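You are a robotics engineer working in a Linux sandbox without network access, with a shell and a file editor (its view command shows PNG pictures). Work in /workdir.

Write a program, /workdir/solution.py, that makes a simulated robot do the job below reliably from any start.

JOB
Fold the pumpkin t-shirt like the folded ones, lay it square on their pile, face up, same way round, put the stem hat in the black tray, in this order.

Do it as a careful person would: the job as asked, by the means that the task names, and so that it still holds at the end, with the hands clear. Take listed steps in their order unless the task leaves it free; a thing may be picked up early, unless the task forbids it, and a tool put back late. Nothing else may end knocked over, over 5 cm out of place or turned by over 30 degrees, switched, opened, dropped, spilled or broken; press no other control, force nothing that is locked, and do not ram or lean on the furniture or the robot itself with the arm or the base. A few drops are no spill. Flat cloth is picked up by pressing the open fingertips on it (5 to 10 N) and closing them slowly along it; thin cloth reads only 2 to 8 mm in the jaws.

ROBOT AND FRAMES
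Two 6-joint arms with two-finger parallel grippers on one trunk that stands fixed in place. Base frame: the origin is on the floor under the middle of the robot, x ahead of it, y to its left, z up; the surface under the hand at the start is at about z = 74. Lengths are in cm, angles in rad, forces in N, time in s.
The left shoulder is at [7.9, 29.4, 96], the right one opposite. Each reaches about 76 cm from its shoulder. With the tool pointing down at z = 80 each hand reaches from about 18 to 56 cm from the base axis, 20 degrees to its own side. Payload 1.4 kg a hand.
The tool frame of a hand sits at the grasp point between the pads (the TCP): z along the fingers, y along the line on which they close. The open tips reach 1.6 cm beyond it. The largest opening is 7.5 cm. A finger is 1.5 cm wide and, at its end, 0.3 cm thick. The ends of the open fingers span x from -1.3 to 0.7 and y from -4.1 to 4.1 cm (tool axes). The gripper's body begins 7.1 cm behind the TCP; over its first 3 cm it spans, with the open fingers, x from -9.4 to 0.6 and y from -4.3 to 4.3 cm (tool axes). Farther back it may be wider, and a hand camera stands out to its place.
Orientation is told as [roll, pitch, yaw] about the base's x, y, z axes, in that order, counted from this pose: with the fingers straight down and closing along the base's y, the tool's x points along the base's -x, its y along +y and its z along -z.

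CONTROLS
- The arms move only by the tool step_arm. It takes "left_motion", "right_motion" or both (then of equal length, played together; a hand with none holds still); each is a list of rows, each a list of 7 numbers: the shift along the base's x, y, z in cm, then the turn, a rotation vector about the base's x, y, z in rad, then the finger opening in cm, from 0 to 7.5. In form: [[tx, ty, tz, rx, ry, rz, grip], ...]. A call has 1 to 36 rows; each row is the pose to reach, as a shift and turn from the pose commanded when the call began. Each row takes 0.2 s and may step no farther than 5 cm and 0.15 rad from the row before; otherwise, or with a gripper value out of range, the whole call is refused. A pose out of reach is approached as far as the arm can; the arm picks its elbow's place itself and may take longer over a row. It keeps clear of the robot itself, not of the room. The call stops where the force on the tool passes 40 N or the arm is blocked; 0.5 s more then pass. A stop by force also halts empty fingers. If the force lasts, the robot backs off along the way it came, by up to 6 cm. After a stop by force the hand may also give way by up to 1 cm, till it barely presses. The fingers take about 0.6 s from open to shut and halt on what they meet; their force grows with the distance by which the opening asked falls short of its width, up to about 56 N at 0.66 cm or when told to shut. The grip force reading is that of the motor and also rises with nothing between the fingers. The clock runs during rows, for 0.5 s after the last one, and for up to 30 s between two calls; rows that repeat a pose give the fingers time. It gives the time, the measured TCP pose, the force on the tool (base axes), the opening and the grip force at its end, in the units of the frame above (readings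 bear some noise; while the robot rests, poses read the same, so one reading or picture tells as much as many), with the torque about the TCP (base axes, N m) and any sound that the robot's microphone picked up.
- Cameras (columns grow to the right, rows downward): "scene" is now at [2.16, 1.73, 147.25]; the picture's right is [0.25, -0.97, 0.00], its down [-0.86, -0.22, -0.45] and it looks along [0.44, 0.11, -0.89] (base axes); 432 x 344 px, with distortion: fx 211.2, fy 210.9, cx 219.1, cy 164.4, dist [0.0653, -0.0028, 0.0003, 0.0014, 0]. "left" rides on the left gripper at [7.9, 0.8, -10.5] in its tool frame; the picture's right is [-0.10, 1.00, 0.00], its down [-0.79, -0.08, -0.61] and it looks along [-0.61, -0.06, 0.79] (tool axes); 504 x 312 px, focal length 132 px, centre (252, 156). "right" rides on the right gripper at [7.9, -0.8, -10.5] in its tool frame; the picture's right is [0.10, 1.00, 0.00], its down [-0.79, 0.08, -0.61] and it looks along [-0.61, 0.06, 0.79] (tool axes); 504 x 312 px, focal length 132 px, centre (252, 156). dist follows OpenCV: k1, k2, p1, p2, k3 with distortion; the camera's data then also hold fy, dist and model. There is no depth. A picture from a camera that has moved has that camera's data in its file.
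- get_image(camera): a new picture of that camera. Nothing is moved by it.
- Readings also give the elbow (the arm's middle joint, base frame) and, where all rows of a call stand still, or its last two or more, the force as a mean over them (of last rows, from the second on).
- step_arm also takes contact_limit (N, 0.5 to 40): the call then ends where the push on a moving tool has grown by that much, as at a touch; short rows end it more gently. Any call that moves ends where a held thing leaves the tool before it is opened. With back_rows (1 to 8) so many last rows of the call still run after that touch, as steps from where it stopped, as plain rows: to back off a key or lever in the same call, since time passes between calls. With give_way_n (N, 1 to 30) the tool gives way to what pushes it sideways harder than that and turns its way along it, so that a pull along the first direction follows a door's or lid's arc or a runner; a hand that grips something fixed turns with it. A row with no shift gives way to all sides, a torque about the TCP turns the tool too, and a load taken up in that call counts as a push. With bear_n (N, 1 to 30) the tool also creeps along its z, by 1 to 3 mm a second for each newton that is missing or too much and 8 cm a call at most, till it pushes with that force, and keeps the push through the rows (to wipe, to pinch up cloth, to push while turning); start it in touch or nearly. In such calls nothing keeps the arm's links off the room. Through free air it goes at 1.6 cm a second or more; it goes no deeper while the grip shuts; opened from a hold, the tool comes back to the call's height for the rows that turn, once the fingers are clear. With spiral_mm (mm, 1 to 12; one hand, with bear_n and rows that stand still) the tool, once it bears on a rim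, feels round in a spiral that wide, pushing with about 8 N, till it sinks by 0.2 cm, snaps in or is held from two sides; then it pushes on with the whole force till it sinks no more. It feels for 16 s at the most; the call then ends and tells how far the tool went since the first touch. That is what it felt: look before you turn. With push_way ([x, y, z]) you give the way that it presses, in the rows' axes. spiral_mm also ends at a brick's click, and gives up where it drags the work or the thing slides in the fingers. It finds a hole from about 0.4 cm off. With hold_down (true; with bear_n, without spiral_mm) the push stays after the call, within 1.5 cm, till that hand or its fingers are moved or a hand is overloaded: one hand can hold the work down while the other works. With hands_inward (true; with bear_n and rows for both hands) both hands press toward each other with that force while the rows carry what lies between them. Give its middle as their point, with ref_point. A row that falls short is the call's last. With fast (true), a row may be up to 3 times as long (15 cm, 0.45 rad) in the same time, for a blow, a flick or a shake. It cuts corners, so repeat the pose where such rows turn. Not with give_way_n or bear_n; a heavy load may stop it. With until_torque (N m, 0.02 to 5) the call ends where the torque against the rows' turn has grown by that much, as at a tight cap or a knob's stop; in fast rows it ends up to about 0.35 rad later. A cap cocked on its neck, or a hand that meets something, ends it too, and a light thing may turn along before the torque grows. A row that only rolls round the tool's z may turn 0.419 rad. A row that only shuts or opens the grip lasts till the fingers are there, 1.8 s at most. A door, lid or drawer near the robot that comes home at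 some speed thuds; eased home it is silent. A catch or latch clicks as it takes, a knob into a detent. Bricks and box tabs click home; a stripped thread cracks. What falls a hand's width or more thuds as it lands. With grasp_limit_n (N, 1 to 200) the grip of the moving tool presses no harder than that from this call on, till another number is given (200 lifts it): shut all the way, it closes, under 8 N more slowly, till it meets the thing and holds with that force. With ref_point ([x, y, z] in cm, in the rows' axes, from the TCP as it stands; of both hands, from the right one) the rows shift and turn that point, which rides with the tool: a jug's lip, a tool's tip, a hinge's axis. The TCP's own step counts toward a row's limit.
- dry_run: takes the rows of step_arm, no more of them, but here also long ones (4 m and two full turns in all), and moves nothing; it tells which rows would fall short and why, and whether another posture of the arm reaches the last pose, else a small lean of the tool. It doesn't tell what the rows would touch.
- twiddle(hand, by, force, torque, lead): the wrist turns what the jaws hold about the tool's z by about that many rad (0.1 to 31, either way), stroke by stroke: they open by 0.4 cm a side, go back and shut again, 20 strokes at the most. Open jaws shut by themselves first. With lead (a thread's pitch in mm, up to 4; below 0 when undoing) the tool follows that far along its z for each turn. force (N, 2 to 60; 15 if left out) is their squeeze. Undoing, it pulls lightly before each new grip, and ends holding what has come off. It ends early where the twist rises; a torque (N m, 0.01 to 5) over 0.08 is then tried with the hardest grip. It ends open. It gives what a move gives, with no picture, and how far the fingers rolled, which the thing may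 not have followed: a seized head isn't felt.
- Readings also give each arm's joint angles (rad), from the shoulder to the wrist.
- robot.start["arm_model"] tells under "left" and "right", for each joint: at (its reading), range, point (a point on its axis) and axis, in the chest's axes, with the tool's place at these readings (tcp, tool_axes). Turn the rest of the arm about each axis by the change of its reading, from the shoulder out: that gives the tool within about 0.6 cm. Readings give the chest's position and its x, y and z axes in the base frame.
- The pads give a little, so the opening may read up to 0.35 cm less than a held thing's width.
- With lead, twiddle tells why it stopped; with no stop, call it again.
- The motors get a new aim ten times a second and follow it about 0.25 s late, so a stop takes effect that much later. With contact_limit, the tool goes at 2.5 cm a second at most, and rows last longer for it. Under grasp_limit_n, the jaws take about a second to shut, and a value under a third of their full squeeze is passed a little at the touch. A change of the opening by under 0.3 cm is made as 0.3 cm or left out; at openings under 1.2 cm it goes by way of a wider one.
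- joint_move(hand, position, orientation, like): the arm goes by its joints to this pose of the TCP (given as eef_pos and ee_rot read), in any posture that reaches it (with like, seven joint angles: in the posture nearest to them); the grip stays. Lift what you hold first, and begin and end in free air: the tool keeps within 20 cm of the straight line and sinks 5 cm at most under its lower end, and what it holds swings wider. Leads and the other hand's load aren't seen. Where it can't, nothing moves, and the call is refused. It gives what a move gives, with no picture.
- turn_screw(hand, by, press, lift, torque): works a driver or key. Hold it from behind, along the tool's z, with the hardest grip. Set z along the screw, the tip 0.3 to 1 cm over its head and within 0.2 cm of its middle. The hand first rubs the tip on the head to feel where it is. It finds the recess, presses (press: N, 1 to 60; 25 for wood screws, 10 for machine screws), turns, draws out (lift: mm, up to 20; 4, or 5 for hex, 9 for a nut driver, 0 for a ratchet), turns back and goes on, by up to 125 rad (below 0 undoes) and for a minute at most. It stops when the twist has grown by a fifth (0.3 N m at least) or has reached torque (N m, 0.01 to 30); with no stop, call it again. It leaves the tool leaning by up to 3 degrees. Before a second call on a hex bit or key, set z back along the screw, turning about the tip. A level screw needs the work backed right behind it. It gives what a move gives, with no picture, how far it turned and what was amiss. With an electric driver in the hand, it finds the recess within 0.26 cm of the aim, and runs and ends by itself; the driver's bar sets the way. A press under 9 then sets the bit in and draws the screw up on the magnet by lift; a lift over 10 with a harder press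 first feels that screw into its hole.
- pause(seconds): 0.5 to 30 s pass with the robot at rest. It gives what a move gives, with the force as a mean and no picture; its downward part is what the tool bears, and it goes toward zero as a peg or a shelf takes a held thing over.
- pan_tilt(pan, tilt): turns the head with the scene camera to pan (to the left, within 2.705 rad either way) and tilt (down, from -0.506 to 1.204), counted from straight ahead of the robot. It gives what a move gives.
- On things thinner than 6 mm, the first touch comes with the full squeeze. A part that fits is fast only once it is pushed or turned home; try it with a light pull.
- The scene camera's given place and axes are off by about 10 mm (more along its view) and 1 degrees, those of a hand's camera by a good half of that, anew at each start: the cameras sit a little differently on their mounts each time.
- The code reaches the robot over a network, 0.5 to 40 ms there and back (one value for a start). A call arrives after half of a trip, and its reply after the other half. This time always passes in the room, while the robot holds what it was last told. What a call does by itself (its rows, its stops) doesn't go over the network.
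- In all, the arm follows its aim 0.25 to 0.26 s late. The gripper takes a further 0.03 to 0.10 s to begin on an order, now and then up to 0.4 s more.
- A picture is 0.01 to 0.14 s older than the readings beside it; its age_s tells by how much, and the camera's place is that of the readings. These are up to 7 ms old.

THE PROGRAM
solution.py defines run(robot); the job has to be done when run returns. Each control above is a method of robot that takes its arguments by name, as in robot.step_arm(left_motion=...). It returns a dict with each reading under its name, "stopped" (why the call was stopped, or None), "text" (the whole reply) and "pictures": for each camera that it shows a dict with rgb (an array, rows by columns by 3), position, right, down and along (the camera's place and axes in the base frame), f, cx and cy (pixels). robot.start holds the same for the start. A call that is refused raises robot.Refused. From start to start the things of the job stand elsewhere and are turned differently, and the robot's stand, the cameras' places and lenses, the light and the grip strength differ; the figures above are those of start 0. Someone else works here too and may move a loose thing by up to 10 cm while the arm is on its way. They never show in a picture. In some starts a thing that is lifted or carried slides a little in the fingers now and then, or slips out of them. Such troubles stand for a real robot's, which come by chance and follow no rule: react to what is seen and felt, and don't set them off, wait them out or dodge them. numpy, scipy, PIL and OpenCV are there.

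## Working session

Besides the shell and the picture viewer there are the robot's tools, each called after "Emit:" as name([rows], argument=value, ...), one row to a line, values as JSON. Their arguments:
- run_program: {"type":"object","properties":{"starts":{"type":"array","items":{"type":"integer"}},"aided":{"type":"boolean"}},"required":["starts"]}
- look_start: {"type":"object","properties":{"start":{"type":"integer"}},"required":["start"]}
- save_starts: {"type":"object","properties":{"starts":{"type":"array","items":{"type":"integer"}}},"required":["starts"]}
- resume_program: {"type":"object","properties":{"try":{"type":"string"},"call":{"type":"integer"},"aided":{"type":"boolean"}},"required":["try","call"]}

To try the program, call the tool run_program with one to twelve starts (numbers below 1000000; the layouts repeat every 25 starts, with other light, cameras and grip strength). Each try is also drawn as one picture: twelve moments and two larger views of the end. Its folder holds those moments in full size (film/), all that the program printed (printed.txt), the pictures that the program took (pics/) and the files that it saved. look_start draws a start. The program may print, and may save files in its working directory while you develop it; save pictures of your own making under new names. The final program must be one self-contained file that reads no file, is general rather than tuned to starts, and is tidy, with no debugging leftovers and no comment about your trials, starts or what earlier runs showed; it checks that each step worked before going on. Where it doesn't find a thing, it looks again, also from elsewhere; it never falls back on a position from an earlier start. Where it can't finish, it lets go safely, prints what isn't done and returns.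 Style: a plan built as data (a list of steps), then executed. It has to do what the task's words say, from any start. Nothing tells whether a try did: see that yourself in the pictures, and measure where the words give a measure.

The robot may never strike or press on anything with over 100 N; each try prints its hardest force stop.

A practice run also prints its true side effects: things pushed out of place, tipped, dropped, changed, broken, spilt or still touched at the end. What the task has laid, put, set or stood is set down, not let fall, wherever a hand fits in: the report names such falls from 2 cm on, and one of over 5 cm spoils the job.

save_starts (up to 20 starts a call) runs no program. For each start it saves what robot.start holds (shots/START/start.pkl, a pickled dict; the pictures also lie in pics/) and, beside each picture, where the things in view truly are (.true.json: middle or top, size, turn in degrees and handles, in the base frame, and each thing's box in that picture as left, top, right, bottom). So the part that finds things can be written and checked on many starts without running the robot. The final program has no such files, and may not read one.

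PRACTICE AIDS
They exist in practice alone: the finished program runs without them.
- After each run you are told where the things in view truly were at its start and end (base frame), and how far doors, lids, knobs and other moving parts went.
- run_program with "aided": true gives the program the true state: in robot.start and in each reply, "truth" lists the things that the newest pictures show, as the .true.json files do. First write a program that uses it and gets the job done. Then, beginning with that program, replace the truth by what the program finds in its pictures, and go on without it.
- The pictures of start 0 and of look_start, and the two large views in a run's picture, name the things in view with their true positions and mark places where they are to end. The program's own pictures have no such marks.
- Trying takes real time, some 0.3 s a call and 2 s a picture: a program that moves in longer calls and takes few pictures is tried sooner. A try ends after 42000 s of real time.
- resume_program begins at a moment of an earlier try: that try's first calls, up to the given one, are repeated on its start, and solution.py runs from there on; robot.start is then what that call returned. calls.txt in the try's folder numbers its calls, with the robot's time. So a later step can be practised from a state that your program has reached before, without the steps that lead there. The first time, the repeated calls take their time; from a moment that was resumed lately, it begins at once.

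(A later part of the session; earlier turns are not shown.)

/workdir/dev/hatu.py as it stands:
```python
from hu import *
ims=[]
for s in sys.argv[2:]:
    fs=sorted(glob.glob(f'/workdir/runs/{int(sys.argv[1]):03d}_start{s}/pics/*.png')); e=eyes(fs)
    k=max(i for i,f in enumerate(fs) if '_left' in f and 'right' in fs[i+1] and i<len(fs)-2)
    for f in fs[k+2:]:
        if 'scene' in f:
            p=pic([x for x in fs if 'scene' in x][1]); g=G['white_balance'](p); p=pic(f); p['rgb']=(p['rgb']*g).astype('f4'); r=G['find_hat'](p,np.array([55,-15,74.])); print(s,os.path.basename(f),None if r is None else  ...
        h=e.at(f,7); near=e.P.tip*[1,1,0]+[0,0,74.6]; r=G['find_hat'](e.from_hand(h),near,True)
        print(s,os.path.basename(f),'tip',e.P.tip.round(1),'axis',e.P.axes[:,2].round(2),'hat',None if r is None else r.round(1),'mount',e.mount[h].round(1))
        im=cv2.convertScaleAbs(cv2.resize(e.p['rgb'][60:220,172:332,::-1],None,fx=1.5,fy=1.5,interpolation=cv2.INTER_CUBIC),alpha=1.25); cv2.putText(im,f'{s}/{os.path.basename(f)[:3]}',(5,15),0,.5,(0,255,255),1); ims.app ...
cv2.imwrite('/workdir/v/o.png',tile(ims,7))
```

```bash
cd /workdir; cat solution.py | sed -n 900,1408p
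```

```text
        if np.linalg.norm(list(behind.values()), axis=-1).max() > 0.4:
            arms.nudge(behind, **pressing)
    arms.lift(dict.fromkeys(starts, 3 * UP))
    arms.nudge({hand: [UP - 4 * arms.aim[hand].axes[:, 2]] for hand in starts})


def slide(arms, frames, height, shift, by, force):
    """Shift and turn folded cloth with a hand on either side, ahead of its middle so as to pull it."""
    starts, ways, aside = {}, {}, PAIR_GAP / 2 + 0.3
    for hand, side in SIDES.items():
        frame = frames[hand]
        first, last = Frame(frame.origin, frame.deg - by / 2), Frame(frame.origin + shift, frame.deg + by / 2)
        ahead = np.clip(1.5 * shift @ frame.u, -2.5, 2.5)
        tip, end = first.at(ahead, side * aside, height), last.at(ahead, side * (aside + 0.2), height)
        starts[hand] = Pose(tip, paired(hand, tip, first.deg), 2)
        ways[hand] = [(end - tip, paired(hand, end, last.deg))]
    drag(arms, starts, ways, force, catch_ups=3)


def crosswise(hand, tip, yaw):
    """Tool axes that close across a heading, leaning back to reach, or forward to clear the plate."""
    forward = (PLATE_EDGE + 10.5 - tip[0]) * 4.5
    if forward > 0:
        return leaned(upright(yaw), direction(yaw), min(forward, 33))
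    return least_lean(hand, tip, yaw, -direction(yaw))


# ---------------------------------------------------------------- the steps

HALF_WIDTH = 9.0                            # of the folded shirt
SLEEVE_GRIP = (29.6, 22.5)                  # where on its edge a sleeve is pinched
SLEEVE_DEPTH, SLEEVE_TILT = 2.3, 3          # how deep that pinch is, and how far the hand leans outward
SLEEVE_ARC = 6.6                            # how high the sleeve is swung
SLEEVE_BOW = (0, -3, -2, 2, 1.5)            # toward the hem first, so that its corner goes over too
SLEEVE_TRAVEL = {("left", 1): (-0.4, 19.8, 2.8),    # along, across and up, by hand and side:
                 ("left", -1): (0.2, 19.9, 3.8),    # a little short, for a fold cannot be pushed back
                 ("right", -1): (-1.3, 18.2, 3.0)}
FOLD_LINE = np.array([(6.5, 8.6), (28, 9.1)])   # narrower at the hem, which is to hide under the chest
EASY_REACH = {"left": 53.5, "right": 62.5}  # to the right sleeve's tip, and to where that tip is to go
HEM_CLEAR = 25.3                            # the least x at which hands side by side can work
HEM_APEX = (20.5, 19.5)                     # x and height to which the hem is lifted
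HEM_SHORT, HEM_DROP = 5.7, 2.4              # how far short of the nape and how high it is let go
TURN = 190                                  # of the hand, for a half turn of the packet under it
SHOULDER_GRIP = (0.3, 5.8)                  # where the packet's open end is pinched
GRIP_DEPTHS = (7.2, 7.9, 8.5)               # of that pinch, attempt by attempt
ALL_LAYERS = 0.58                           # the least that shoulders and hem together read in the jaws
LAY_START, LAY_ASIDE = -12.3, -0.9          # where the hanging packet is lowered, from the pile's middle
LAY_DROP = 6.5                              # how high its open end is let go
FACE_PLACE = (-0.5, 0.6)                    # of the print, beyond the pile's, when their edges match best


class Job:
    """The robot, and what its scene camera has shown so far."""

    def __init__(self, robot):
        self.arms = Arms(robot)
        self.eyes = Eyes(robot, self.arms)
        self.attempts = 0           # at the present step
        self.bias = np.zeros(3)     # from where the scene camera sees a thing to where the hands find it
        self.shirt = None           # frame of the shirt, at the middle of its hem
        self.cloth = None           # the patch that it covers
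        self.scale = 1.0            # from widths in the scene camera's pictures to true ones
        self.turned = False
        self.pile = None            # the patch of the pile
        self.pile_frames = None     # where each hand finds the pile
        self.pair = None            # the hands, while they hold the folded shirt
        self.gathered = None        # how much of its length they have gathered up
        self.laid = None            # frame of the shirt on the pile
        self.tray = self.hat = None

    def see_shirt(self):
        """Find the shirt again, whichever of its sides are folded in by now."""
        def finder(picture):
            patch = nearest(cloth_patches(picture, 0.5), self.shirt.at(20, 0))
            if patch is None or patch.area < 450:
                return None
            frame, share = max((fit_outline(picture, patch, shirt_outline(folded), self.shirt)
                                for folded in ((), (1,), (1, -1))), key=lambda fit: fit[1])
            return (frame, patch) if share > 0.4 else None

        self.shirt, self.cloth = self.eyes.find("shirt", finder)

    def fold_excess(self, side):
        """How far outside its line a fold lies, at the hem and at the chest, while its sleeve is held."""
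        patches = cloth_patches(self.eyes.picture("scene"), 0.5)
        self.cloth = nearest(patches, self.shirt.at(12, 0)) or self.cloth
        other_edge = self.edge_line(-side, range(5, 21, 2))
        u, v = np.transpose([self.outermost(side, u - 2, u + 2) for u in FOLD_LINE[:, 0]])
        widths = self.scale * (side * (v - np.polyval(other_edge, u)) + GRID / 2)
        return widths - FOLD_LINE[:, 1] - (HEM_CORNER[1] if side > 0 else FOLD_LINE[:, 1])

    def see_packet(self):
        def finder(picture):
            patches = [patch for patch in cloth_patches(picture, 1.3)
                       if distance(patch.centre, self.pile.centre) > 12]
            patch = nearest(patches, self.cloth.centre)
            return patch and patch.boxed(20)

        self.cloth = self.eyes.find("shirt", finder)

    def outermost(self, side, first=-5, last=45):
        """The point (u, v) of the shirt's edge that lies farthest to one side, in a stretch of u."""
        u, v = self.shirt.local(self.cloth.outline)
        index = np.argmax(np.where((first < u) & (u < last), side * v, -99))
        return u[index], v[index]

    def edge_line(self, side, stations):
        """The straight line v(u) that one side's edge follows."""
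        return np.polyfit(*np.transpose([self.outermost(side, u - 1, u + 1) for u in stations]), 1)


def survey(job):
    job.shirt, job.cloth = job.eyes.find("shirt", find_spread_shirt)
    job.scale = 2 * HEM_CORNER[1] / width_near_hem(job.shirt, job.cloth)
    job.pile = job.eyes.find("pile", lambda picture: find_pile(picture, job.cloth.centre))


def calibrate(job):
    """Over the bright shirt the dark finger tips show where each hand's camera sits.

    A hand's own shadow can hide them, so it is judged in several poses.
    """
    errors = {hand: [] for hand in SIDES}
    for height, axes in ((18, least_lean), (5, paired), (8, least_lean)):
        spots = {hand: job.shirt.at(11, 9.5 * side, height) for hand, side in SIDES.items()}
        job.arms.come({hand: Pose(tip, axes(hand, tip, 0), 5.5) for hand, tip in spots.items()})
        for hand in SIDES:
            error = mount_error(job.eyes.picture(hand), job.arms.pose(hand))
            if error is not None:
                errors[hand].append(error)
                job.eyes.mount[hand] = np.median(errors[hand], axis=0)


def side_is_in(job, side):
    job.see_shirt()
    return side * job.outermost(side, first=14)[1] < HALF_WIDTH + 4.5


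def overreach(job):
    """By how much the fold of the right side lies beyond each hand's easy reach."""
    (u, v), shirt = SLEEVE_GRIP, job.shirt.shifted(job.bias)
    spots = {"left": shirt.at(u, -v), "right": shirt.at(u, 0)}
    return {hand: reach(hand, spot) - EASY_REACH[hand] for hand, spot in spots.items()}


def pull(job, spot, by):
    """Press on the shirt at a spot (u, v) and draw it along its length."""
    shirt = job.shirt.shifted(job.bias)
    tip, shift = shirt.at(*spot, 0.6), by * shirt.u
    axes = crosswise("left", tip + shift, shirt.deg)
    drag(job.arms, {"left": Pose(tip, axes, 4.5)}, {"left": [(shift, axes)]}, 6)
    job.shirt = job.shirt.shifted(shift)
    job.see_shirt()


def draw_nearer(job):
    room = job.eyes.find("mat", partial(room_before_hem, shirt=job.shirt))
    if min(overreach(job).values()) > 0.5 and room > 1.2:
        pull(job, (5, -1), -room - 0.4)


def draw_in(job, hand, side):
    """Bring a fold to its line: it follows the held sleeve half way across, and turns as that goes along."""
    for most in (3.2, 2.2, 1.2):
        hem, chest = job.fold_excess(side)
        if max(hem, chest) < 0.35:
            return
        inward = max(chest, hem / 4)
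        shift = max(hem - inward, -0.6 * inward) * job.shirt.u - 2 * inward * side * job.shirt.v
        job.arms.nudge({hand: [shift * min(1, most / np.linalg.norm(shift))] * 2}, step=0.8)


def fold_side(job, side):
    """Take the sleeve by its tip over to the middle; the whole side follows it."""
    if side * job.outermost(side)[1] < SLEEVE_TIP[1] - 3:
        return tuck(job, side, job.outermost(side, first=14))
    (u, v), shirt = SLEEVE_GRIP, job.shirt.shifted(job.bias)
    edge, hand = shirt.at(u, side * v), "left" if side > 0 else min(SIDES, key=overreach(job).get)
    axes = crosswise(hand, edge, shirt.deg)
    pinch = Pinch(edge, -side * shirt.v, leaned(axes, side * shirt.v, SLEEVE_TILT),
                  shirt.polygon(shirt_outline()), SLEEVE_DEPTH)
    shut = pinch_up(job, {hand: pinch}, 5)[hand]
    if side > 0:
        job.bias = job.bias + pinch.shift
    onward, across, up = SLEEVE_TRAVEL[hand, side]
    end = shut.tip + onward * shirt.u + across * pinch.inward
    end[2] = table_reading(hand, end) + up
    farthest = end + max(SLEEVE_BOW) * shirt.u
    if not reaches(hand, farthest, axes):
        axes = least_lean(hand, farthest, shirt.deg, spare=2.5)
    swing(job.arms, hand, end, axes, SLEEVE_ARC, np.outer(SLEEVE_BOW, shirt.u))
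    draw_in(job, hand, side)
    release(job.arms, [hand], pinch.inward, dropping(SLEEVE_DEPTH + 1.2))


def hem_is_clear(job):
    return (job.shirt.origin + job.bias)[0] > HEM_CLEAR - 1.2


def pull_out(job):
    pull(job, (35.3, 0), HEM_CLEAR + 0.5 - (job.shirt.origin + job.bias)[0])


def stray_corners(job):
    """The hem's corners that stand out beyond the straight line of their side's fold."""
    strays = []
    for side in (1, -1):
        line = job.edge_line(side, range(17, 35, 2))
        u, v = job.outermost(side, last=12)
        if side * (v - np.polyval(line, u)) > 2.2 or side * v > HALF_WIDTH + 3:
            strays.append((side, (u, v)))
    return strays


def tuck(job, side, point):
    """Turn in a point that sticks out on one side."""
    shirt, (u, v) = job.shirt.shifted(job.bias), point
    edge, across = shirt.at(max(u, 1.5), v), -side * shirt.v
    hand = nearer_hand(shirt.at(u, v / 2))
    pinch = Pinch(edge, across, crosswise(hand, edge, shirt.deg), job.cloth.outline + job.bias, 2.3)
    shut = pinch_up(job, {hand: pinch}, 5)[hand]
    if u < 12:
        end, height = shirt.at(1.5, side * 5.3) + pinch.shift, 5
    else:
        excess = side * v - HALF_WIDTH
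        end, height = shut.tip + (2 * excess - 4.5) * across, 0.6 * excess
    end[2] = table_reading(hand, end) + 2
    swing(job.arms, hand, end, crosswise(hand, end, shirt.deg), height)
    release(job.arms, [hand], across, dropping(2))


def tuck_corner(job):
    tuck(job, *stray_corners(job)[0])
    job.see_shirt()


def fold_across(job):
    """Lift the hem till the shirt slides within reach, then lay it just short of the collar."""
    shirt = job.shirt.shifted(job.bias)
    left, right = (job.outermost(side, last=3)[1] for side in (1, -1))
    hem, half = shirt.shifted(shirt.v * (left + right) / 2), (left - right) / 2 + 0.2
    pair = take_edge(job, hem, [(0, half), (20, half), (20, -half), (0, -half)], (0, half - 2.4), 6,
                     tilt=9, depth=2.4, thickness=0.7, push_back=0, view=6)
    job.bias = job.bias + pair.frame.origin - hem.origin
    pair.shift(shirt.origin - hem.origin)
    back = HEM_APEX[0] - pair.frame.origin[0]
    pair.carry([(2.5, 6, 0), (1.5, 11, -5), (back, HEM_APEX[1], -10)])
    check_hold(job.arms, SIDES)
    pair.shift(pair.frame.u * (back + 44.5 - HEM_APEX[1] - NAPE[0]))
    end = NAPE[0] - HEM_SHORT
    for stop, search in (((end - 10, 13, -5), 5.0), ((end - 3.5, 5.2, 0), 3.0)):
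        pair.carry([stop])
        pair.sight(shirt_outline((1, -1)), (38.5, 7.5), 0.6, size=search + 1, search=search)
    pair.centre()
    pair.carry([(end - 1.5, HEM_DROP + 0.8, 0)] + [(end, HEM_DROP, 0)] * 2, 2)
    pair.let_fall(dropping(2))


def is_packet(job):
    job.see_packet()
    return job.cloth.length < 26


def is_turned(job):
    """The end with the sloping shoulders, which is the less filled one, faces the robot."""
    u, _ = job.cloth.frame.local(job.cloth.points)
    return job.turned and np.sum(u < u.min() + 2) < 1.2 * np.sum(u > u.max() - 2)


def turn_packet(job):
    """Press on the packet's middle and turn it on the table; it stays a little behind the hand."""
    packet = job.cloth.frame.shifted(job.bias)
    by = -TURN - packet.deg
    yaw = heading(packet.origin - SHOULDER["left"]) - by / 2
    shift = vec(41, job.pile.centre[1] + job.bias[1] + 31.5, TABLE) - packet.origin
    way = [(shift * share, upright(yaw + by * share)) for share in (0.25, 0.5, 0.75, 1)]
    drag(job.arms, {"left": Pose(packet.at(0, 0, 2), upright(yaw), 7.4)}, {"left": way}, 10)
    job.turned = True
    job.arms.move({"left": [Pose(job.arms.aim["left"].tip + 3 * UP, upright(yaw + by / 2))]})
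    job.see_packet()


def is_straight(job):
    return abs(job.cloth.frame.deg) < 10 + 4 * job.attempts


def straighten_packet(job):
    frame = Frame(job.cloth.frame.origin + job.bias, 0)
    slide(job.arms, dict.fromkeys(SIDES, frame), 2, np.zeros(3), -1.1 * job.cloth.frame.deg, 5)
    job.see_packet()


def measure_pile(job):
    """Find the pile's far corners with the hands where they will end up laying the shirt."""
    job.pile = job.eyes.find("pile", lambda picture: find_pile(picture, job.pile.centre))
    frame = job.pile.frame.shifted(job.bias + job.pile.frame.u)
    pair = Pair(job, dict.fromkeys(SIDES, frame), {hand: 6.5 * side for hand, side in SIDES.items()}, 12)
    spots = {hand: frame.at(2, 8 * side, 12) for hand, side in SIDES.items()}
    job.arms.come({hand: Pose(tip, paired(hand, tip, frame.deg), 4) for hand, tip in spots.items()})
    for _ in range(2):
        pair.carry([(4.5, LAY_DROP + 0.7, 8)], 4)
        pair.sight(PILE_OUTLINE, (8.5, 7.5), PILE_HEIGHT - 0.5)
    job.pile_frames = pair.frames
    job.arms.rise(SIDES, 88)


def take_packet(job):
    """Gather the shoulders, which stick out from under the hem, into one grip with the hem."""
    packet, length = job.cloth.frame.shifted(job.bias), job.cloth.length
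    outline = [(NECK_POINT[0] - u, v) for u, v in shirt_outline((1, -1))]
    job.gathered = depth = GRIP_DEPTHS[job.attempts] + np.clip(0.5 * (length - 21), -0.3, 0.4)
    margin = min(0.3, 7.5 - depth)
    job.pair = take_edge(job, packet.shifted(-packet.u * (length / 2 + 0.5)), outline, SHOULDER_GRIP, 6,
                         tilt=24 - 2.5 * (depth + margin), rocking=2.5, depth=depth, margin=margin,
                         push_back=1.5)
    if job.pair.thickness < ALL_LAYERS and not job.attempts:
        job.pair.let_fall(wiping(depth - 1), sense=-1)
        raise Trouble("the hem is not in the grip")
    job.pair.carry([(depth + 1, 5, 0)])
    check_hold(job.arms, SIDES)


def lay_on_pile(job):
    """Let the packet hang from its open end, and lay it over away from the robot."""
    lifting = [(2.5, 11, 0), (4, 16, 0), (5, 20, -5), (5, 22, -5)]
    job.pair.carry([(job.gathered + on, up, pitch) for on, up, pitch in lifting])
    start = max(LAY_START, PLATE_EDGE + 2.3 - job.pile_frames["right"].origin[0])
    aside, run = LAY_ASIDE - 0.3 * (start - LAY_START), job.cloth.length - job.gathered + 1.1
    frames = {hand: frame.shifted(aside * frame.v) for hand, frame in job.pile_frames.items()}
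    pair = Pair(job, frames, job.pair.aside, job.pair.gap)
    pair.carry([(start + 5, 22, -5), (start, 21, -3)])
    check_hold(job.arms, SIDES)
    for curve in ([(0, 0.7, 3), (0.15, 0.62, 3), (0.45, 0.48, 3), (0.77, 0.22, 5)],
                  [(0.95, 0.05, 8), (1, 0, 8), (1, 0, 8)]):
        pair.carry([(start + on * run, LAY_DROP + up * run, pitch) for on, up, pitch in curve], 2)
    pair.let_fall(wiping(job.gathered + 0.4))


def is_square(job):
    """The shirt's print lies over the place where that of the pile showed."""
    def finder(picture):
        stack = nearest(cloth_patches(picture, LAID_HEIGHT), job.pile.centre)
        if stack and stack.shows_face:
            frame, likeness = match_face(job.pile, stack)
            return (frame, stack.boxed(0)) if likeness > 0.7 else None

    face, stack = job.eyes.find("shirt's face", finder)
    if stack.fill < 0.92 and stack.width > 22:
        raise Trouble("a part of the shirt hangs off the pile")
    job.laid = face.shifted(face.origin - face.at(*FACE_PLACE))
    pile, slack = job.pile.frame, 1 + 0.3 * job.attempts
    return distance(job.laid.origin, pile.origin) < 1.2 * slack and abs(job.laid.deg - pile.deg) < 6.5 * slack


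def square_up(job):
    """Slide the shirt into place. The right hand keeps off the pile's edge, where it would drag the pile."""
    pile = job.pile.frame
    shift, by = pile.origin - job.laid.origin, pile.deg - job.laid.deg
    inward = (max(shift @ pile.v, 0) / 2 + 0.3) * pile.v
    frames = {hand: frame.shifted(inward - shift) for hand, frame in job.pile_frames.items()}
    slide(job.arms, frames, LAID_HEIGHT, 1.05 * shift, 0.85 * by, 4)


def stem_grip(job, hand, place, leans=range(20, 50, 2)):
    """The tool's axes and lean for holding the hat at a place, with its camera clear of the pile."""
    straight = heading(place - SHOULDER[hand])
    for swerve in sorted(range(-60, 61, 10), key=abs):
        for lean in leans:
            axes = leaned(upright(straight + swerve), -direction(straight + swerve), lean)
            tip = on_stem(place, axes).tip
            camera = tip + axes @ CAMERA_CORNER
            beside = np.abs(job.pile_frames[hand].local(camera)).max() > HALF_WIDTH + 6
            if reaches(hand, tip, axes) and (beside or camera[2] > place[2] + LAID_HEIGHT + 1.3):
                return axes, lean
    return None, None


def on_stem(place, axes, grip=None, onward=0.0):
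    beyond, height = STEM_GRIP
    return Pose(place + (beyond + onward) * unit(axes[:, 2] * LEVEL) + height * UP, axes, grip)


def hover_over_hat(job, hand):
    """Close in on the hat by the hand's camera, following it if it has been moved."""
    hat = job.hat + job.bias
    axes, lean = stem_grip(job, hand, hat)
    job.arms.come({hand: on_stem(hat, axes, 7).raised(12)})
    for height in (12, 4.5, 4.5, 4.5, 4.5):
        job.arms.settle({hand: [on_stem(hat, axes).raised(height)] * 2})
        seen = find_hat(job.eyes.from_hand(hand), hat, close=True)
        if seen is None:
            raise Trouble("the hat is not where it was seen")
        moved, hat = distance(seen, hat), seen
        if height < 12 and moved < 0.8:
            break
        if moved > 2.5:
            axes, lean = stem_grip(job, hand, hat)
            if axes is None:
                raise Trouble(f"the hat is out of the {hand} hand's reach")
    return hat, axes, lean


def take_hat(job, hand, hat, axes):
    """Take the hat by its stem. Gives how much higher than planned the fingers hold it."""
    arms = job.arms
    arms.settle({hand: [on_stem(hat, axes, 5.5).raised(1.5)]})
    for onward in (0, 0.6, -0.6):
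        grip = on_stem(hat, axes, 5.5, onward)
        arms.arrive(hand, grip)
        arms.move({hand: [Pose(grip=0)]}, grasp_limit_n=15)
        higher = arms.pose(hand).tip[2] - grip.tip[2]
        arms.nudge({hand: [HAT_CARRY * UP]}, step=1.5)
        if arms.holds(hand, 0.5):
            return higher
        arms.move({hand: [Pose(grip=5.5)] * 3})
    raise Trouble("the fingers missed the hat")


def move_hat(job):
    """Set the hat in the tray or, with the left hand, down where the right one reaches it."""
    arms = job.arms
    hand = next((hand for hand in ("right", "left") if stem_grip(job, hand, job.hat + job.bias)[1]), None)
    if hand is None:
        raise Trouble("the hat is out of reach")
    hat, axes, lean = hover_over_hat(job, hand)
    place, floor = (job.tray.origin + job.bias, TRAY_FLOOR) if hand == "right" else (HANDOVER, 0)
    place = at_height(place, hat[2] + table_reading(hand, place) - table_reading(hand, hat))
    end_axes, _ = stem_grip(job, hand, place, [lean])
    if end_axes is None:
        raise Trouble("the tray is out of reach")
    down = floor + take_hat(job, hand, hat, axes)
    for within in (12, 3):
        arms.settle({hand: [on_stem(place, end_axes).raised(down + HAT_CARRY)]}, step=2, turn=0.1)
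        tray = hand == "right" and find_tray(job.eyes.from_hand(hand), place, within)
        if tray:
            place = at_height(tray.origin, place[2])
    if not arms.holds(hand, 0.5):
        raise Trouble("the hat slipped out of the fingers")
    arms.settle({hand: [on_stem(place, end_axes).raised(down + 2)]}, step=2)
    arms.settle({hand: [on_stem(place, end_axes).raised(down - 0.2)] * 2}, step=0.7, contact_limit=20)
    arms.move({hand: [Pose(grip=5)] * 3}, grasp_limit_n=200)
    arms.nudge({hand: [4 * UP, 13 * UP]})


def hat_is_in_tray(job):
    job.tray = job.eyes.find("tray", find_tray)
    job.hat = job.eyes.find("hat", lambda picture: find_hat(picture, job.tray.origin))
    return np.abs(job.tray.local(job.hat)).max() < 2.8


# ---------------------------------------------------------------- the plan

Step = namedtuple("Step", "name act done tries", defaults=(None, 2))

PLAN = [
    Step("find the shirt and the pile", survey),
    Step("check the hand cameras", calibrate),
    Step("fold the left side in", partial(fold_side, side=1), partial(side_is_in, side=1), 3),
    Step("draw the right sleeve within easy reach", draw_nearer),
    Step("fold the right side in", partial(fold_side, side=-1), partial(side_is_in, side=-1), 3),
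    Step("pull the hem clear of the robot", pull_out, hem_is_clear, 3),
    Step("turn the hem corners in", tuck_corner, lambda job: not stray_corners(job), 3),
    Step("fold the hem up to the collar", fold_across, is_packet),
    Step("turn the folded shirt round", turn_packet, is_turned),
    Step("set it straight", straighten_packet, is_straight, 3),
    Step("measure the pile", measure_pile),
    Step("take the folded shirt by its open end", take_packet, tries=len(GRIP_DEPTHS)),
    Step("lay it on the pile", lay_on_pile, tries=1),
    Step("set it square on the pile", square_up, is_square, 3),
    Step("put the hat in the tray", move_hat, hat_is_in_tray, 6),
]


def let_go(arms):
    """Set down whatever the hands hold, open them and raise them."""
    holding = [hand for hand in SIDES if arms.holds(hand)]
    if holding:
        arms.move({hand: [Pose(at_height(arms.aim[hand].tip, TABLE + 2))] for hand in holding},
                  contact_limit=10)
        arms.move({hand: [Pose(grip=5)] * 3 for hand in holding}, grasp_limit_n=200)
    arms.rise(SIDES, 88)


def carry_out(job, step):
    """Act till the step's check finds it done; a step without one checks itself as it goes."""
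    for attempts in range(step.tries + 1):
        job.attempts = attempts
        try:
            if step.done and step.done(job):
                return True
            if attempts < step.tries:
                step.act(job)
                if not step.done:
                    return True
        except (Trouble, job.arms.robot.Refused) as trouble:
            print(f"Trouble in '{step.name}': {trouble}")
            with suppress(Trouble, job.arms.robot.Refused):
                let_go(job.arms)
    return False


def run(robot):
    job = Job(robot)
    for index, step in enumerate(PLAN):
        if not carry_out(job, step):
            print("Not done:", "; ".join(step.name for step in PLAN[index:]))
            break
    with suppress(Trouble, robot.Refused):
        job.arms.park()
```

```bash
cd /workdir; ls runs/040_start439; tail -25 runs/040_start439/calls.txt | cut -c1-330; cat runs/040_start439/printed.txt
```

```text
run 31 started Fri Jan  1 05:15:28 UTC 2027
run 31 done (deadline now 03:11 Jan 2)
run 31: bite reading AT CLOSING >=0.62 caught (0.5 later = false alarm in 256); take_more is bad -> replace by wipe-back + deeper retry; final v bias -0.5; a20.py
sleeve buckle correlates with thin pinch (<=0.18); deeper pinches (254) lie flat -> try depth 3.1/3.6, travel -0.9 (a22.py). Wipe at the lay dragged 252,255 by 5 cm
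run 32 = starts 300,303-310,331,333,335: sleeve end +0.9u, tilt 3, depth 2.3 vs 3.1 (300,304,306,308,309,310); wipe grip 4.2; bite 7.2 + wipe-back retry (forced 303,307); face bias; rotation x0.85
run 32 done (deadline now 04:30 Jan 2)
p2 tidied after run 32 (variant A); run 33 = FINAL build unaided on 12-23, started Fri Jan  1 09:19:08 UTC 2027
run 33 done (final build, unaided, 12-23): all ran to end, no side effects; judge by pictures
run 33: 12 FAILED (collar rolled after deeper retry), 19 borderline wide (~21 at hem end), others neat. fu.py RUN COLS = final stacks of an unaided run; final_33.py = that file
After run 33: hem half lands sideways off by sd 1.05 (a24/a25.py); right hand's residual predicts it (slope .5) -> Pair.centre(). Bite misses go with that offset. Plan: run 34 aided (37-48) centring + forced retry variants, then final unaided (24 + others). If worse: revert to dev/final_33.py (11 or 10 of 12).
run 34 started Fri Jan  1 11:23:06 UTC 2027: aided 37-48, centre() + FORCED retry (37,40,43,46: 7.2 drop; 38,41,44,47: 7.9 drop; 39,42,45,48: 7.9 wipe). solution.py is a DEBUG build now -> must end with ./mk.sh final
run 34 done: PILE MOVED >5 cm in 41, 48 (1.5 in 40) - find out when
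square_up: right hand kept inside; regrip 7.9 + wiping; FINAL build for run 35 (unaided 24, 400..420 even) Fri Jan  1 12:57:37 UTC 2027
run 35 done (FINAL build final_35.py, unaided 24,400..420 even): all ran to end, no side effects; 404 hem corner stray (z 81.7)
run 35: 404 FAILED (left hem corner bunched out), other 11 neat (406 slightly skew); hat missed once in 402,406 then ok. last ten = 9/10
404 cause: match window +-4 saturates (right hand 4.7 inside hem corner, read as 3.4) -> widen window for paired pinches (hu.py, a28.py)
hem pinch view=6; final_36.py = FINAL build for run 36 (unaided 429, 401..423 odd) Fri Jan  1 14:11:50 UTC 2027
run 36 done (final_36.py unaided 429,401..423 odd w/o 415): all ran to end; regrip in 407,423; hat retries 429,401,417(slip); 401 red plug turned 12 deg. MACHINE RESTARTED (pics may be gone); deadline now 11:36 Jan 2
run 36 judged from film.png (eu.py): 423, 429 FAILED (hem half sticks out 2-3 cm); 401,407,419 borderline. Hem corners' spread S grows from ~6.5 to 9-14 during handling -> investigate (a29.py)
context reset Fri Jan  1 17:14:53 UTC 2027: analysing hem-half offset from pictures (p_*.pkl of aided runs)
run 37 (aided DEBUG build, diagnosis of hard starts; b1.py stages viewer, b2.py side-fold table, b3.py shoulders) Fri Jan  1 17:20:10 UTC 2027
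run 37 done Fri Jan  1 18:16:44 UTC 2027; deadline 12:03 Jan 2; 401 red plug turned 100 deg
run 37 findings: mount_error None in 12% (hand's shadow behind tips) -> bad pinches, lumps, plug touched: look from higher + retry. Layout 4: right hand truly 3 cm high at swing's end -> over-fold. Hem travel = mean of hands' read travel +0.33 (sd .29); scene cam sees collar between hands (7s3/7s4) -> scene-based centring (b8.py)
context reset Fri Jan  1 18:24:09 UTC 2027: writing fixes after run 37
scene cam sees whole fold line while sleeve is held -> 2-DOF loop (hem+chest), b16.py; cross fold: use floor offsets felt at hem pinch (b11/b12: sd .65->.52, DRIFT .3); calibrate: median of 3 poses incl. paired
run 38 (aided DEBUG; draw_in 2-DOF, calibrate x3, Pair.felt; old_p*_37.py = before) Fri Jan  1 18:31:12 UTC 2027
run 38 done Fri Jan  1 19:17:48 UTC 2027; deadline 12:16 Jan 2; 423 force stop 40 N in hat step
context reset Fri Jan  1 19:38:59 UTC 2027: edits after run 38
run 39 = FINAL build final_39.py unaided 479,426,446,448,431,415,422,424,425,427,428,430 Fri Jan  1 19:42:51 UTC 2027
run 39 done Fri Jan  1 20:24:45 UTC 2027: all ran to end, no side effects, 0 force stops; 448 hat missed once
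run 39 judged: 479 FAILED (hem half out 2.4 left), other 11 neat (446 small kink, 415 ~6 deg); last ten 10/10. final_39.py is a valid final
c5.py: side-edge sighting no gain. run 40 = same final_39.py unaided 432-439,442-445 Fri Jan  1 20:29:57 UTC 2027
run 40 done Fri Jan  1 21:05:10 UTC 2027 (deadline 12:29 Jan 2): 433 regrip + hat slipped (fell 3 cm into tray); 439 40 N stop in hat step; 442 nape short
calls.txt
film
film.png
pics
printed.txt
solution.py
131 168.4 s step_arm
132 169.4 s step_arm
133 169.4 s get_image
134 170.5 s step_arm
135 170.5 s get_image
136 171.8 s step_arm
137 171.8 s get_image
138 172.8 s step_arm
139 172.8 s get_image
140 173.5 s step_arm
141 174.6 s step_arm
142 175.7 s step_arm
143 179.0 s step_arm
144 180.1 s step_arm
145 182.1 s step_arm
146 182.1 s get_image
147 183.0 s step_arm
148 183.0 s get_image
149 183.9 s step_arm
150 186.3 s step_arm
151 187.1 s step_arm
152 188.2 s step_arm
153 191.7 s step_arm
154 191.7 s get_image
155 191.8 s get_image
Trouble in 'put the hat in the tray': stopped in row 1 (right hand): the force on the tool passed its limit at 40 N (the readings are from after the stop); the commanded pose is now the measured one
```

```bash
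cd /workdir/dev; python3 hatu.py 40 439 433; ls ../runs/040_start439/film; tail -40 ../runs/038_start423/printed.txt | cut -c1-260; ls ../runs/038_start423 | head -80 | tr '\n' ' '
```

```text
439 151_scene.png [58.8 -5.9 74. ]
439 152_scene.png [58.7 -5.8 74. ]
439 153_scene.png [58.8 -5.8 74. ]
439 156_right.png tip [60.9 -6.1 89.2] axis [ 0.52  0.23 -0.82] hat [63.5 -5.5 73.7] mount [0.3 0.  0.4]
439 158_right.png tip [63.2 -5.4 81.3] axis [ 0.54  0.23 -0.81] hat [ 58.8 -10.   73.9] mount [0.3 0.  0.4]
439 160_right.png tip [ 59.  -10.   80.5] axis [ 0.31  0.25 -0.92] hat [ 57.6 -11.9  73.7] mount [0.3 0.  0.4]
439 162_right.png tip [ 57.7 -11.9  81.1] axis [ 0.29  0.25 -0.92] hat [ 57.6 -12.   73.7] mount [0.3 0.  0.4]
439 170_right.png tip [ 51.7 -24.3  81.3] axis [ 0.27  0.28 -0.92] hat [ 54.5 -21.2  74.2] mount [0.3 0.  0.4]
439 173_right.png tip [ 53.5 -25.9  81.4] axis [ 0.29  0.28 -0.92] hat [ 56.1 -23.3  74.9] mount [0.3 0.  0.4]
439 179_scene.png [ 50.1 -24.1  74. ]
439 180_scene.png [ 50.2 -24.2  74. ]
433 201_scene.png [ 59.6 -14.9  74. ]
433 214_scene.png [ 59.6 -14.9  74. ]
433 215_scene.png [ 59.7 -15.   74. ]
433 216_scene.png [ 59.7 -15.   74. ]
433 219_right.png tip [ 60.7 -15.1  88.5] axis [ 0.43  0.19 -0.88] hat [ 60.9 -16.2  73.5] mount [-0.5  0.5  0.6]
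433 221_right.png tip [ 61.  -15.6  81.3] axis [ 0.37  0.17 -0.91] hat [ 60.7 -16.   73.4] mount [-0.5  0.5  0.6]
433 230_scene.png [ 53.9 -24.5  74. ]
433 231_scene.png [ 53.9 -24.5  74. ]
00_0s.png
01_13s.png
02_34s.png
03_40s.png
04_55s.png
05_68s.png
06_91s.png
07_109s.png
08_124s.png
09_159s.png
10_174s.png
11_192s.png
Trouble in 'put the hat in the tray': stopped in row 6 (right hand): the force on the tool passed its limit at 40 N (the readings are from after the stop); the commanded pose is now the measured one
calls.txt film film.png log.txt p_0s0.pkl p_0s1.pkl p_10l0.pkl p_10l1.pkl p_10r0.pkl p_10r1.pkl p_10s0.pkl p_11l0.pkl p_11l1.pkl p_11l2.pkl p_11l3.pkl p_11l4.pkl p_11r0.pkl p_11r1.pkl p_11r2.pkl p_11r3.pkl p_11r4.pkl p_12l0.pkl p_12l1.pkl p_12l2.pkl p_12r0.pkl p_13s0.pkl p_13s1.pkl p_14r0.pkl p_14r1.pkl p_14r2.pkl p_14r3.pkl p_14s0.pkl p_14s1.pkl p_14s2.pkl p_14s3.pkl p_1l0.pkl p_1l1.pkl p_1l2.pkl p_1r0.pkl p_1r1.pkl p_1r2.pkl p_2l0.pkl p_2l1.pkl p_2l2.pkl p_2l3.pkl p_2l4.pkl p_2s0.pkl p_2s1.pkl p_2s2.pkl p_2s3.pkl p_2s4.pkl p_3s0.pkl p_4l0.pkl p_4l1.pkl p_4l2.pkl p_4l3.pkl p_4l4.pkl p_4s0.pkl p_4s1.pkl p_4s2.pkl p_4s3.pkl p_4s4.pkl p_5s0.pkl p_7l0.pkl p_7l1.pkl p_7l2.pkl p_7l3.pkl p_7l4.pkl p_7l5.pkl p_7l6.pkl p_7l7.pkl p_7l8.pkl p_7r0.pkl p_7r1.pkl p_7r2.pkl p_7r3.pkl p_7r4.pkl p_7r5.pkl p_7r6.pkl p_7s0.pkl 
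```

```bash
cd /workdir/dev; cat mk.sh; ls; cat dbg.py 2>/dev/null | head -120
```

```text
#!/bin/bash
cd /workdir/dev
if [ "$1" = final ]; then cat p1.py p2.py > ../solution.py; else cat p1.py p2.py debug.py var.py > ../solution.py; fi
python3 -c "import ast;ast.parse(open('/workdir/solution.py').read())"; wc -l ../solution.py
a1.py
a10.py
a11.py
a12.py
a13.py
a14.py
a15.py
a16.py
a17.py
a18.py
a19.py
a2.py
a20.py
a21.py
a22.py
a23.py
a24.py
a25.py
a26.py
a27.py
a28.py
a29.py
a3.py
a30.py
a4.py
a5.py
a6.py
a6b.py
a7.py
a8.py
a9.py
b1.py
b10.py
b11.py
b12.py
b13.py
b14.py
b15.py
b16.py
b17.py
b2.py
b3.py
b4.py
b5.py
b6.py
b7.py
b8.py
b9.py
c1.py
c2.npy
c2.py
c3.py
c4.py
c5.py
cal.py
debug.py
e1.py
e10.py
e11.py
e12.py
e2.py
e3.py
e4.py
e5.py
e6.py
e7.py
e8.py
e9.py
eu.py
fake.py
fin.py
final_33.py
final_35.py
final_36.py
final_39.py
fm.py
fu.py
grid.py
h1.py
hatu.py
hu.py
k2.py
kin.py
last.py
lg.sh
lib0.py
lib1.py
lib2.py
lib3.py
lib4.py
log.txt
mk.sh
mu.py
mv.py
old_p1_20.py
old_p1_21.py
old_p1_24.py
old_p1_27.py
old_p1_28.py
old_p1_29.py
old_p1_30.py
old_p1_31.py
old_p1_32.py
old_p1_33.py
old_p1_37.py
old_p1_38.py
old_p2_20.py
old_p2_21.py
old_p2_24.py
old_p2_27.py
old_p2_28.py
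old_p2_29.py
old_p2_30.py
old_p2_31.py
old_p2_32.py
old_p2_33.py
old_p2_34.py
old_p2_34b.py
old_p2_35.py
old_p2_37.py
old_p2_38.py
old_var_27.py
old_var_28.py
old_var_29.py
old_var_30.py
old_var_31.py
old_var_32.py
old_var_34.py
p1.py
p2.py
pr.py
su.py
sv.py
t.py
t1.py
t2.py
t3.py
t4.py
t5.py
t6.py
true_piles.json
tv.py
var.py
view.py
wu.py
xu.py
z.py
```

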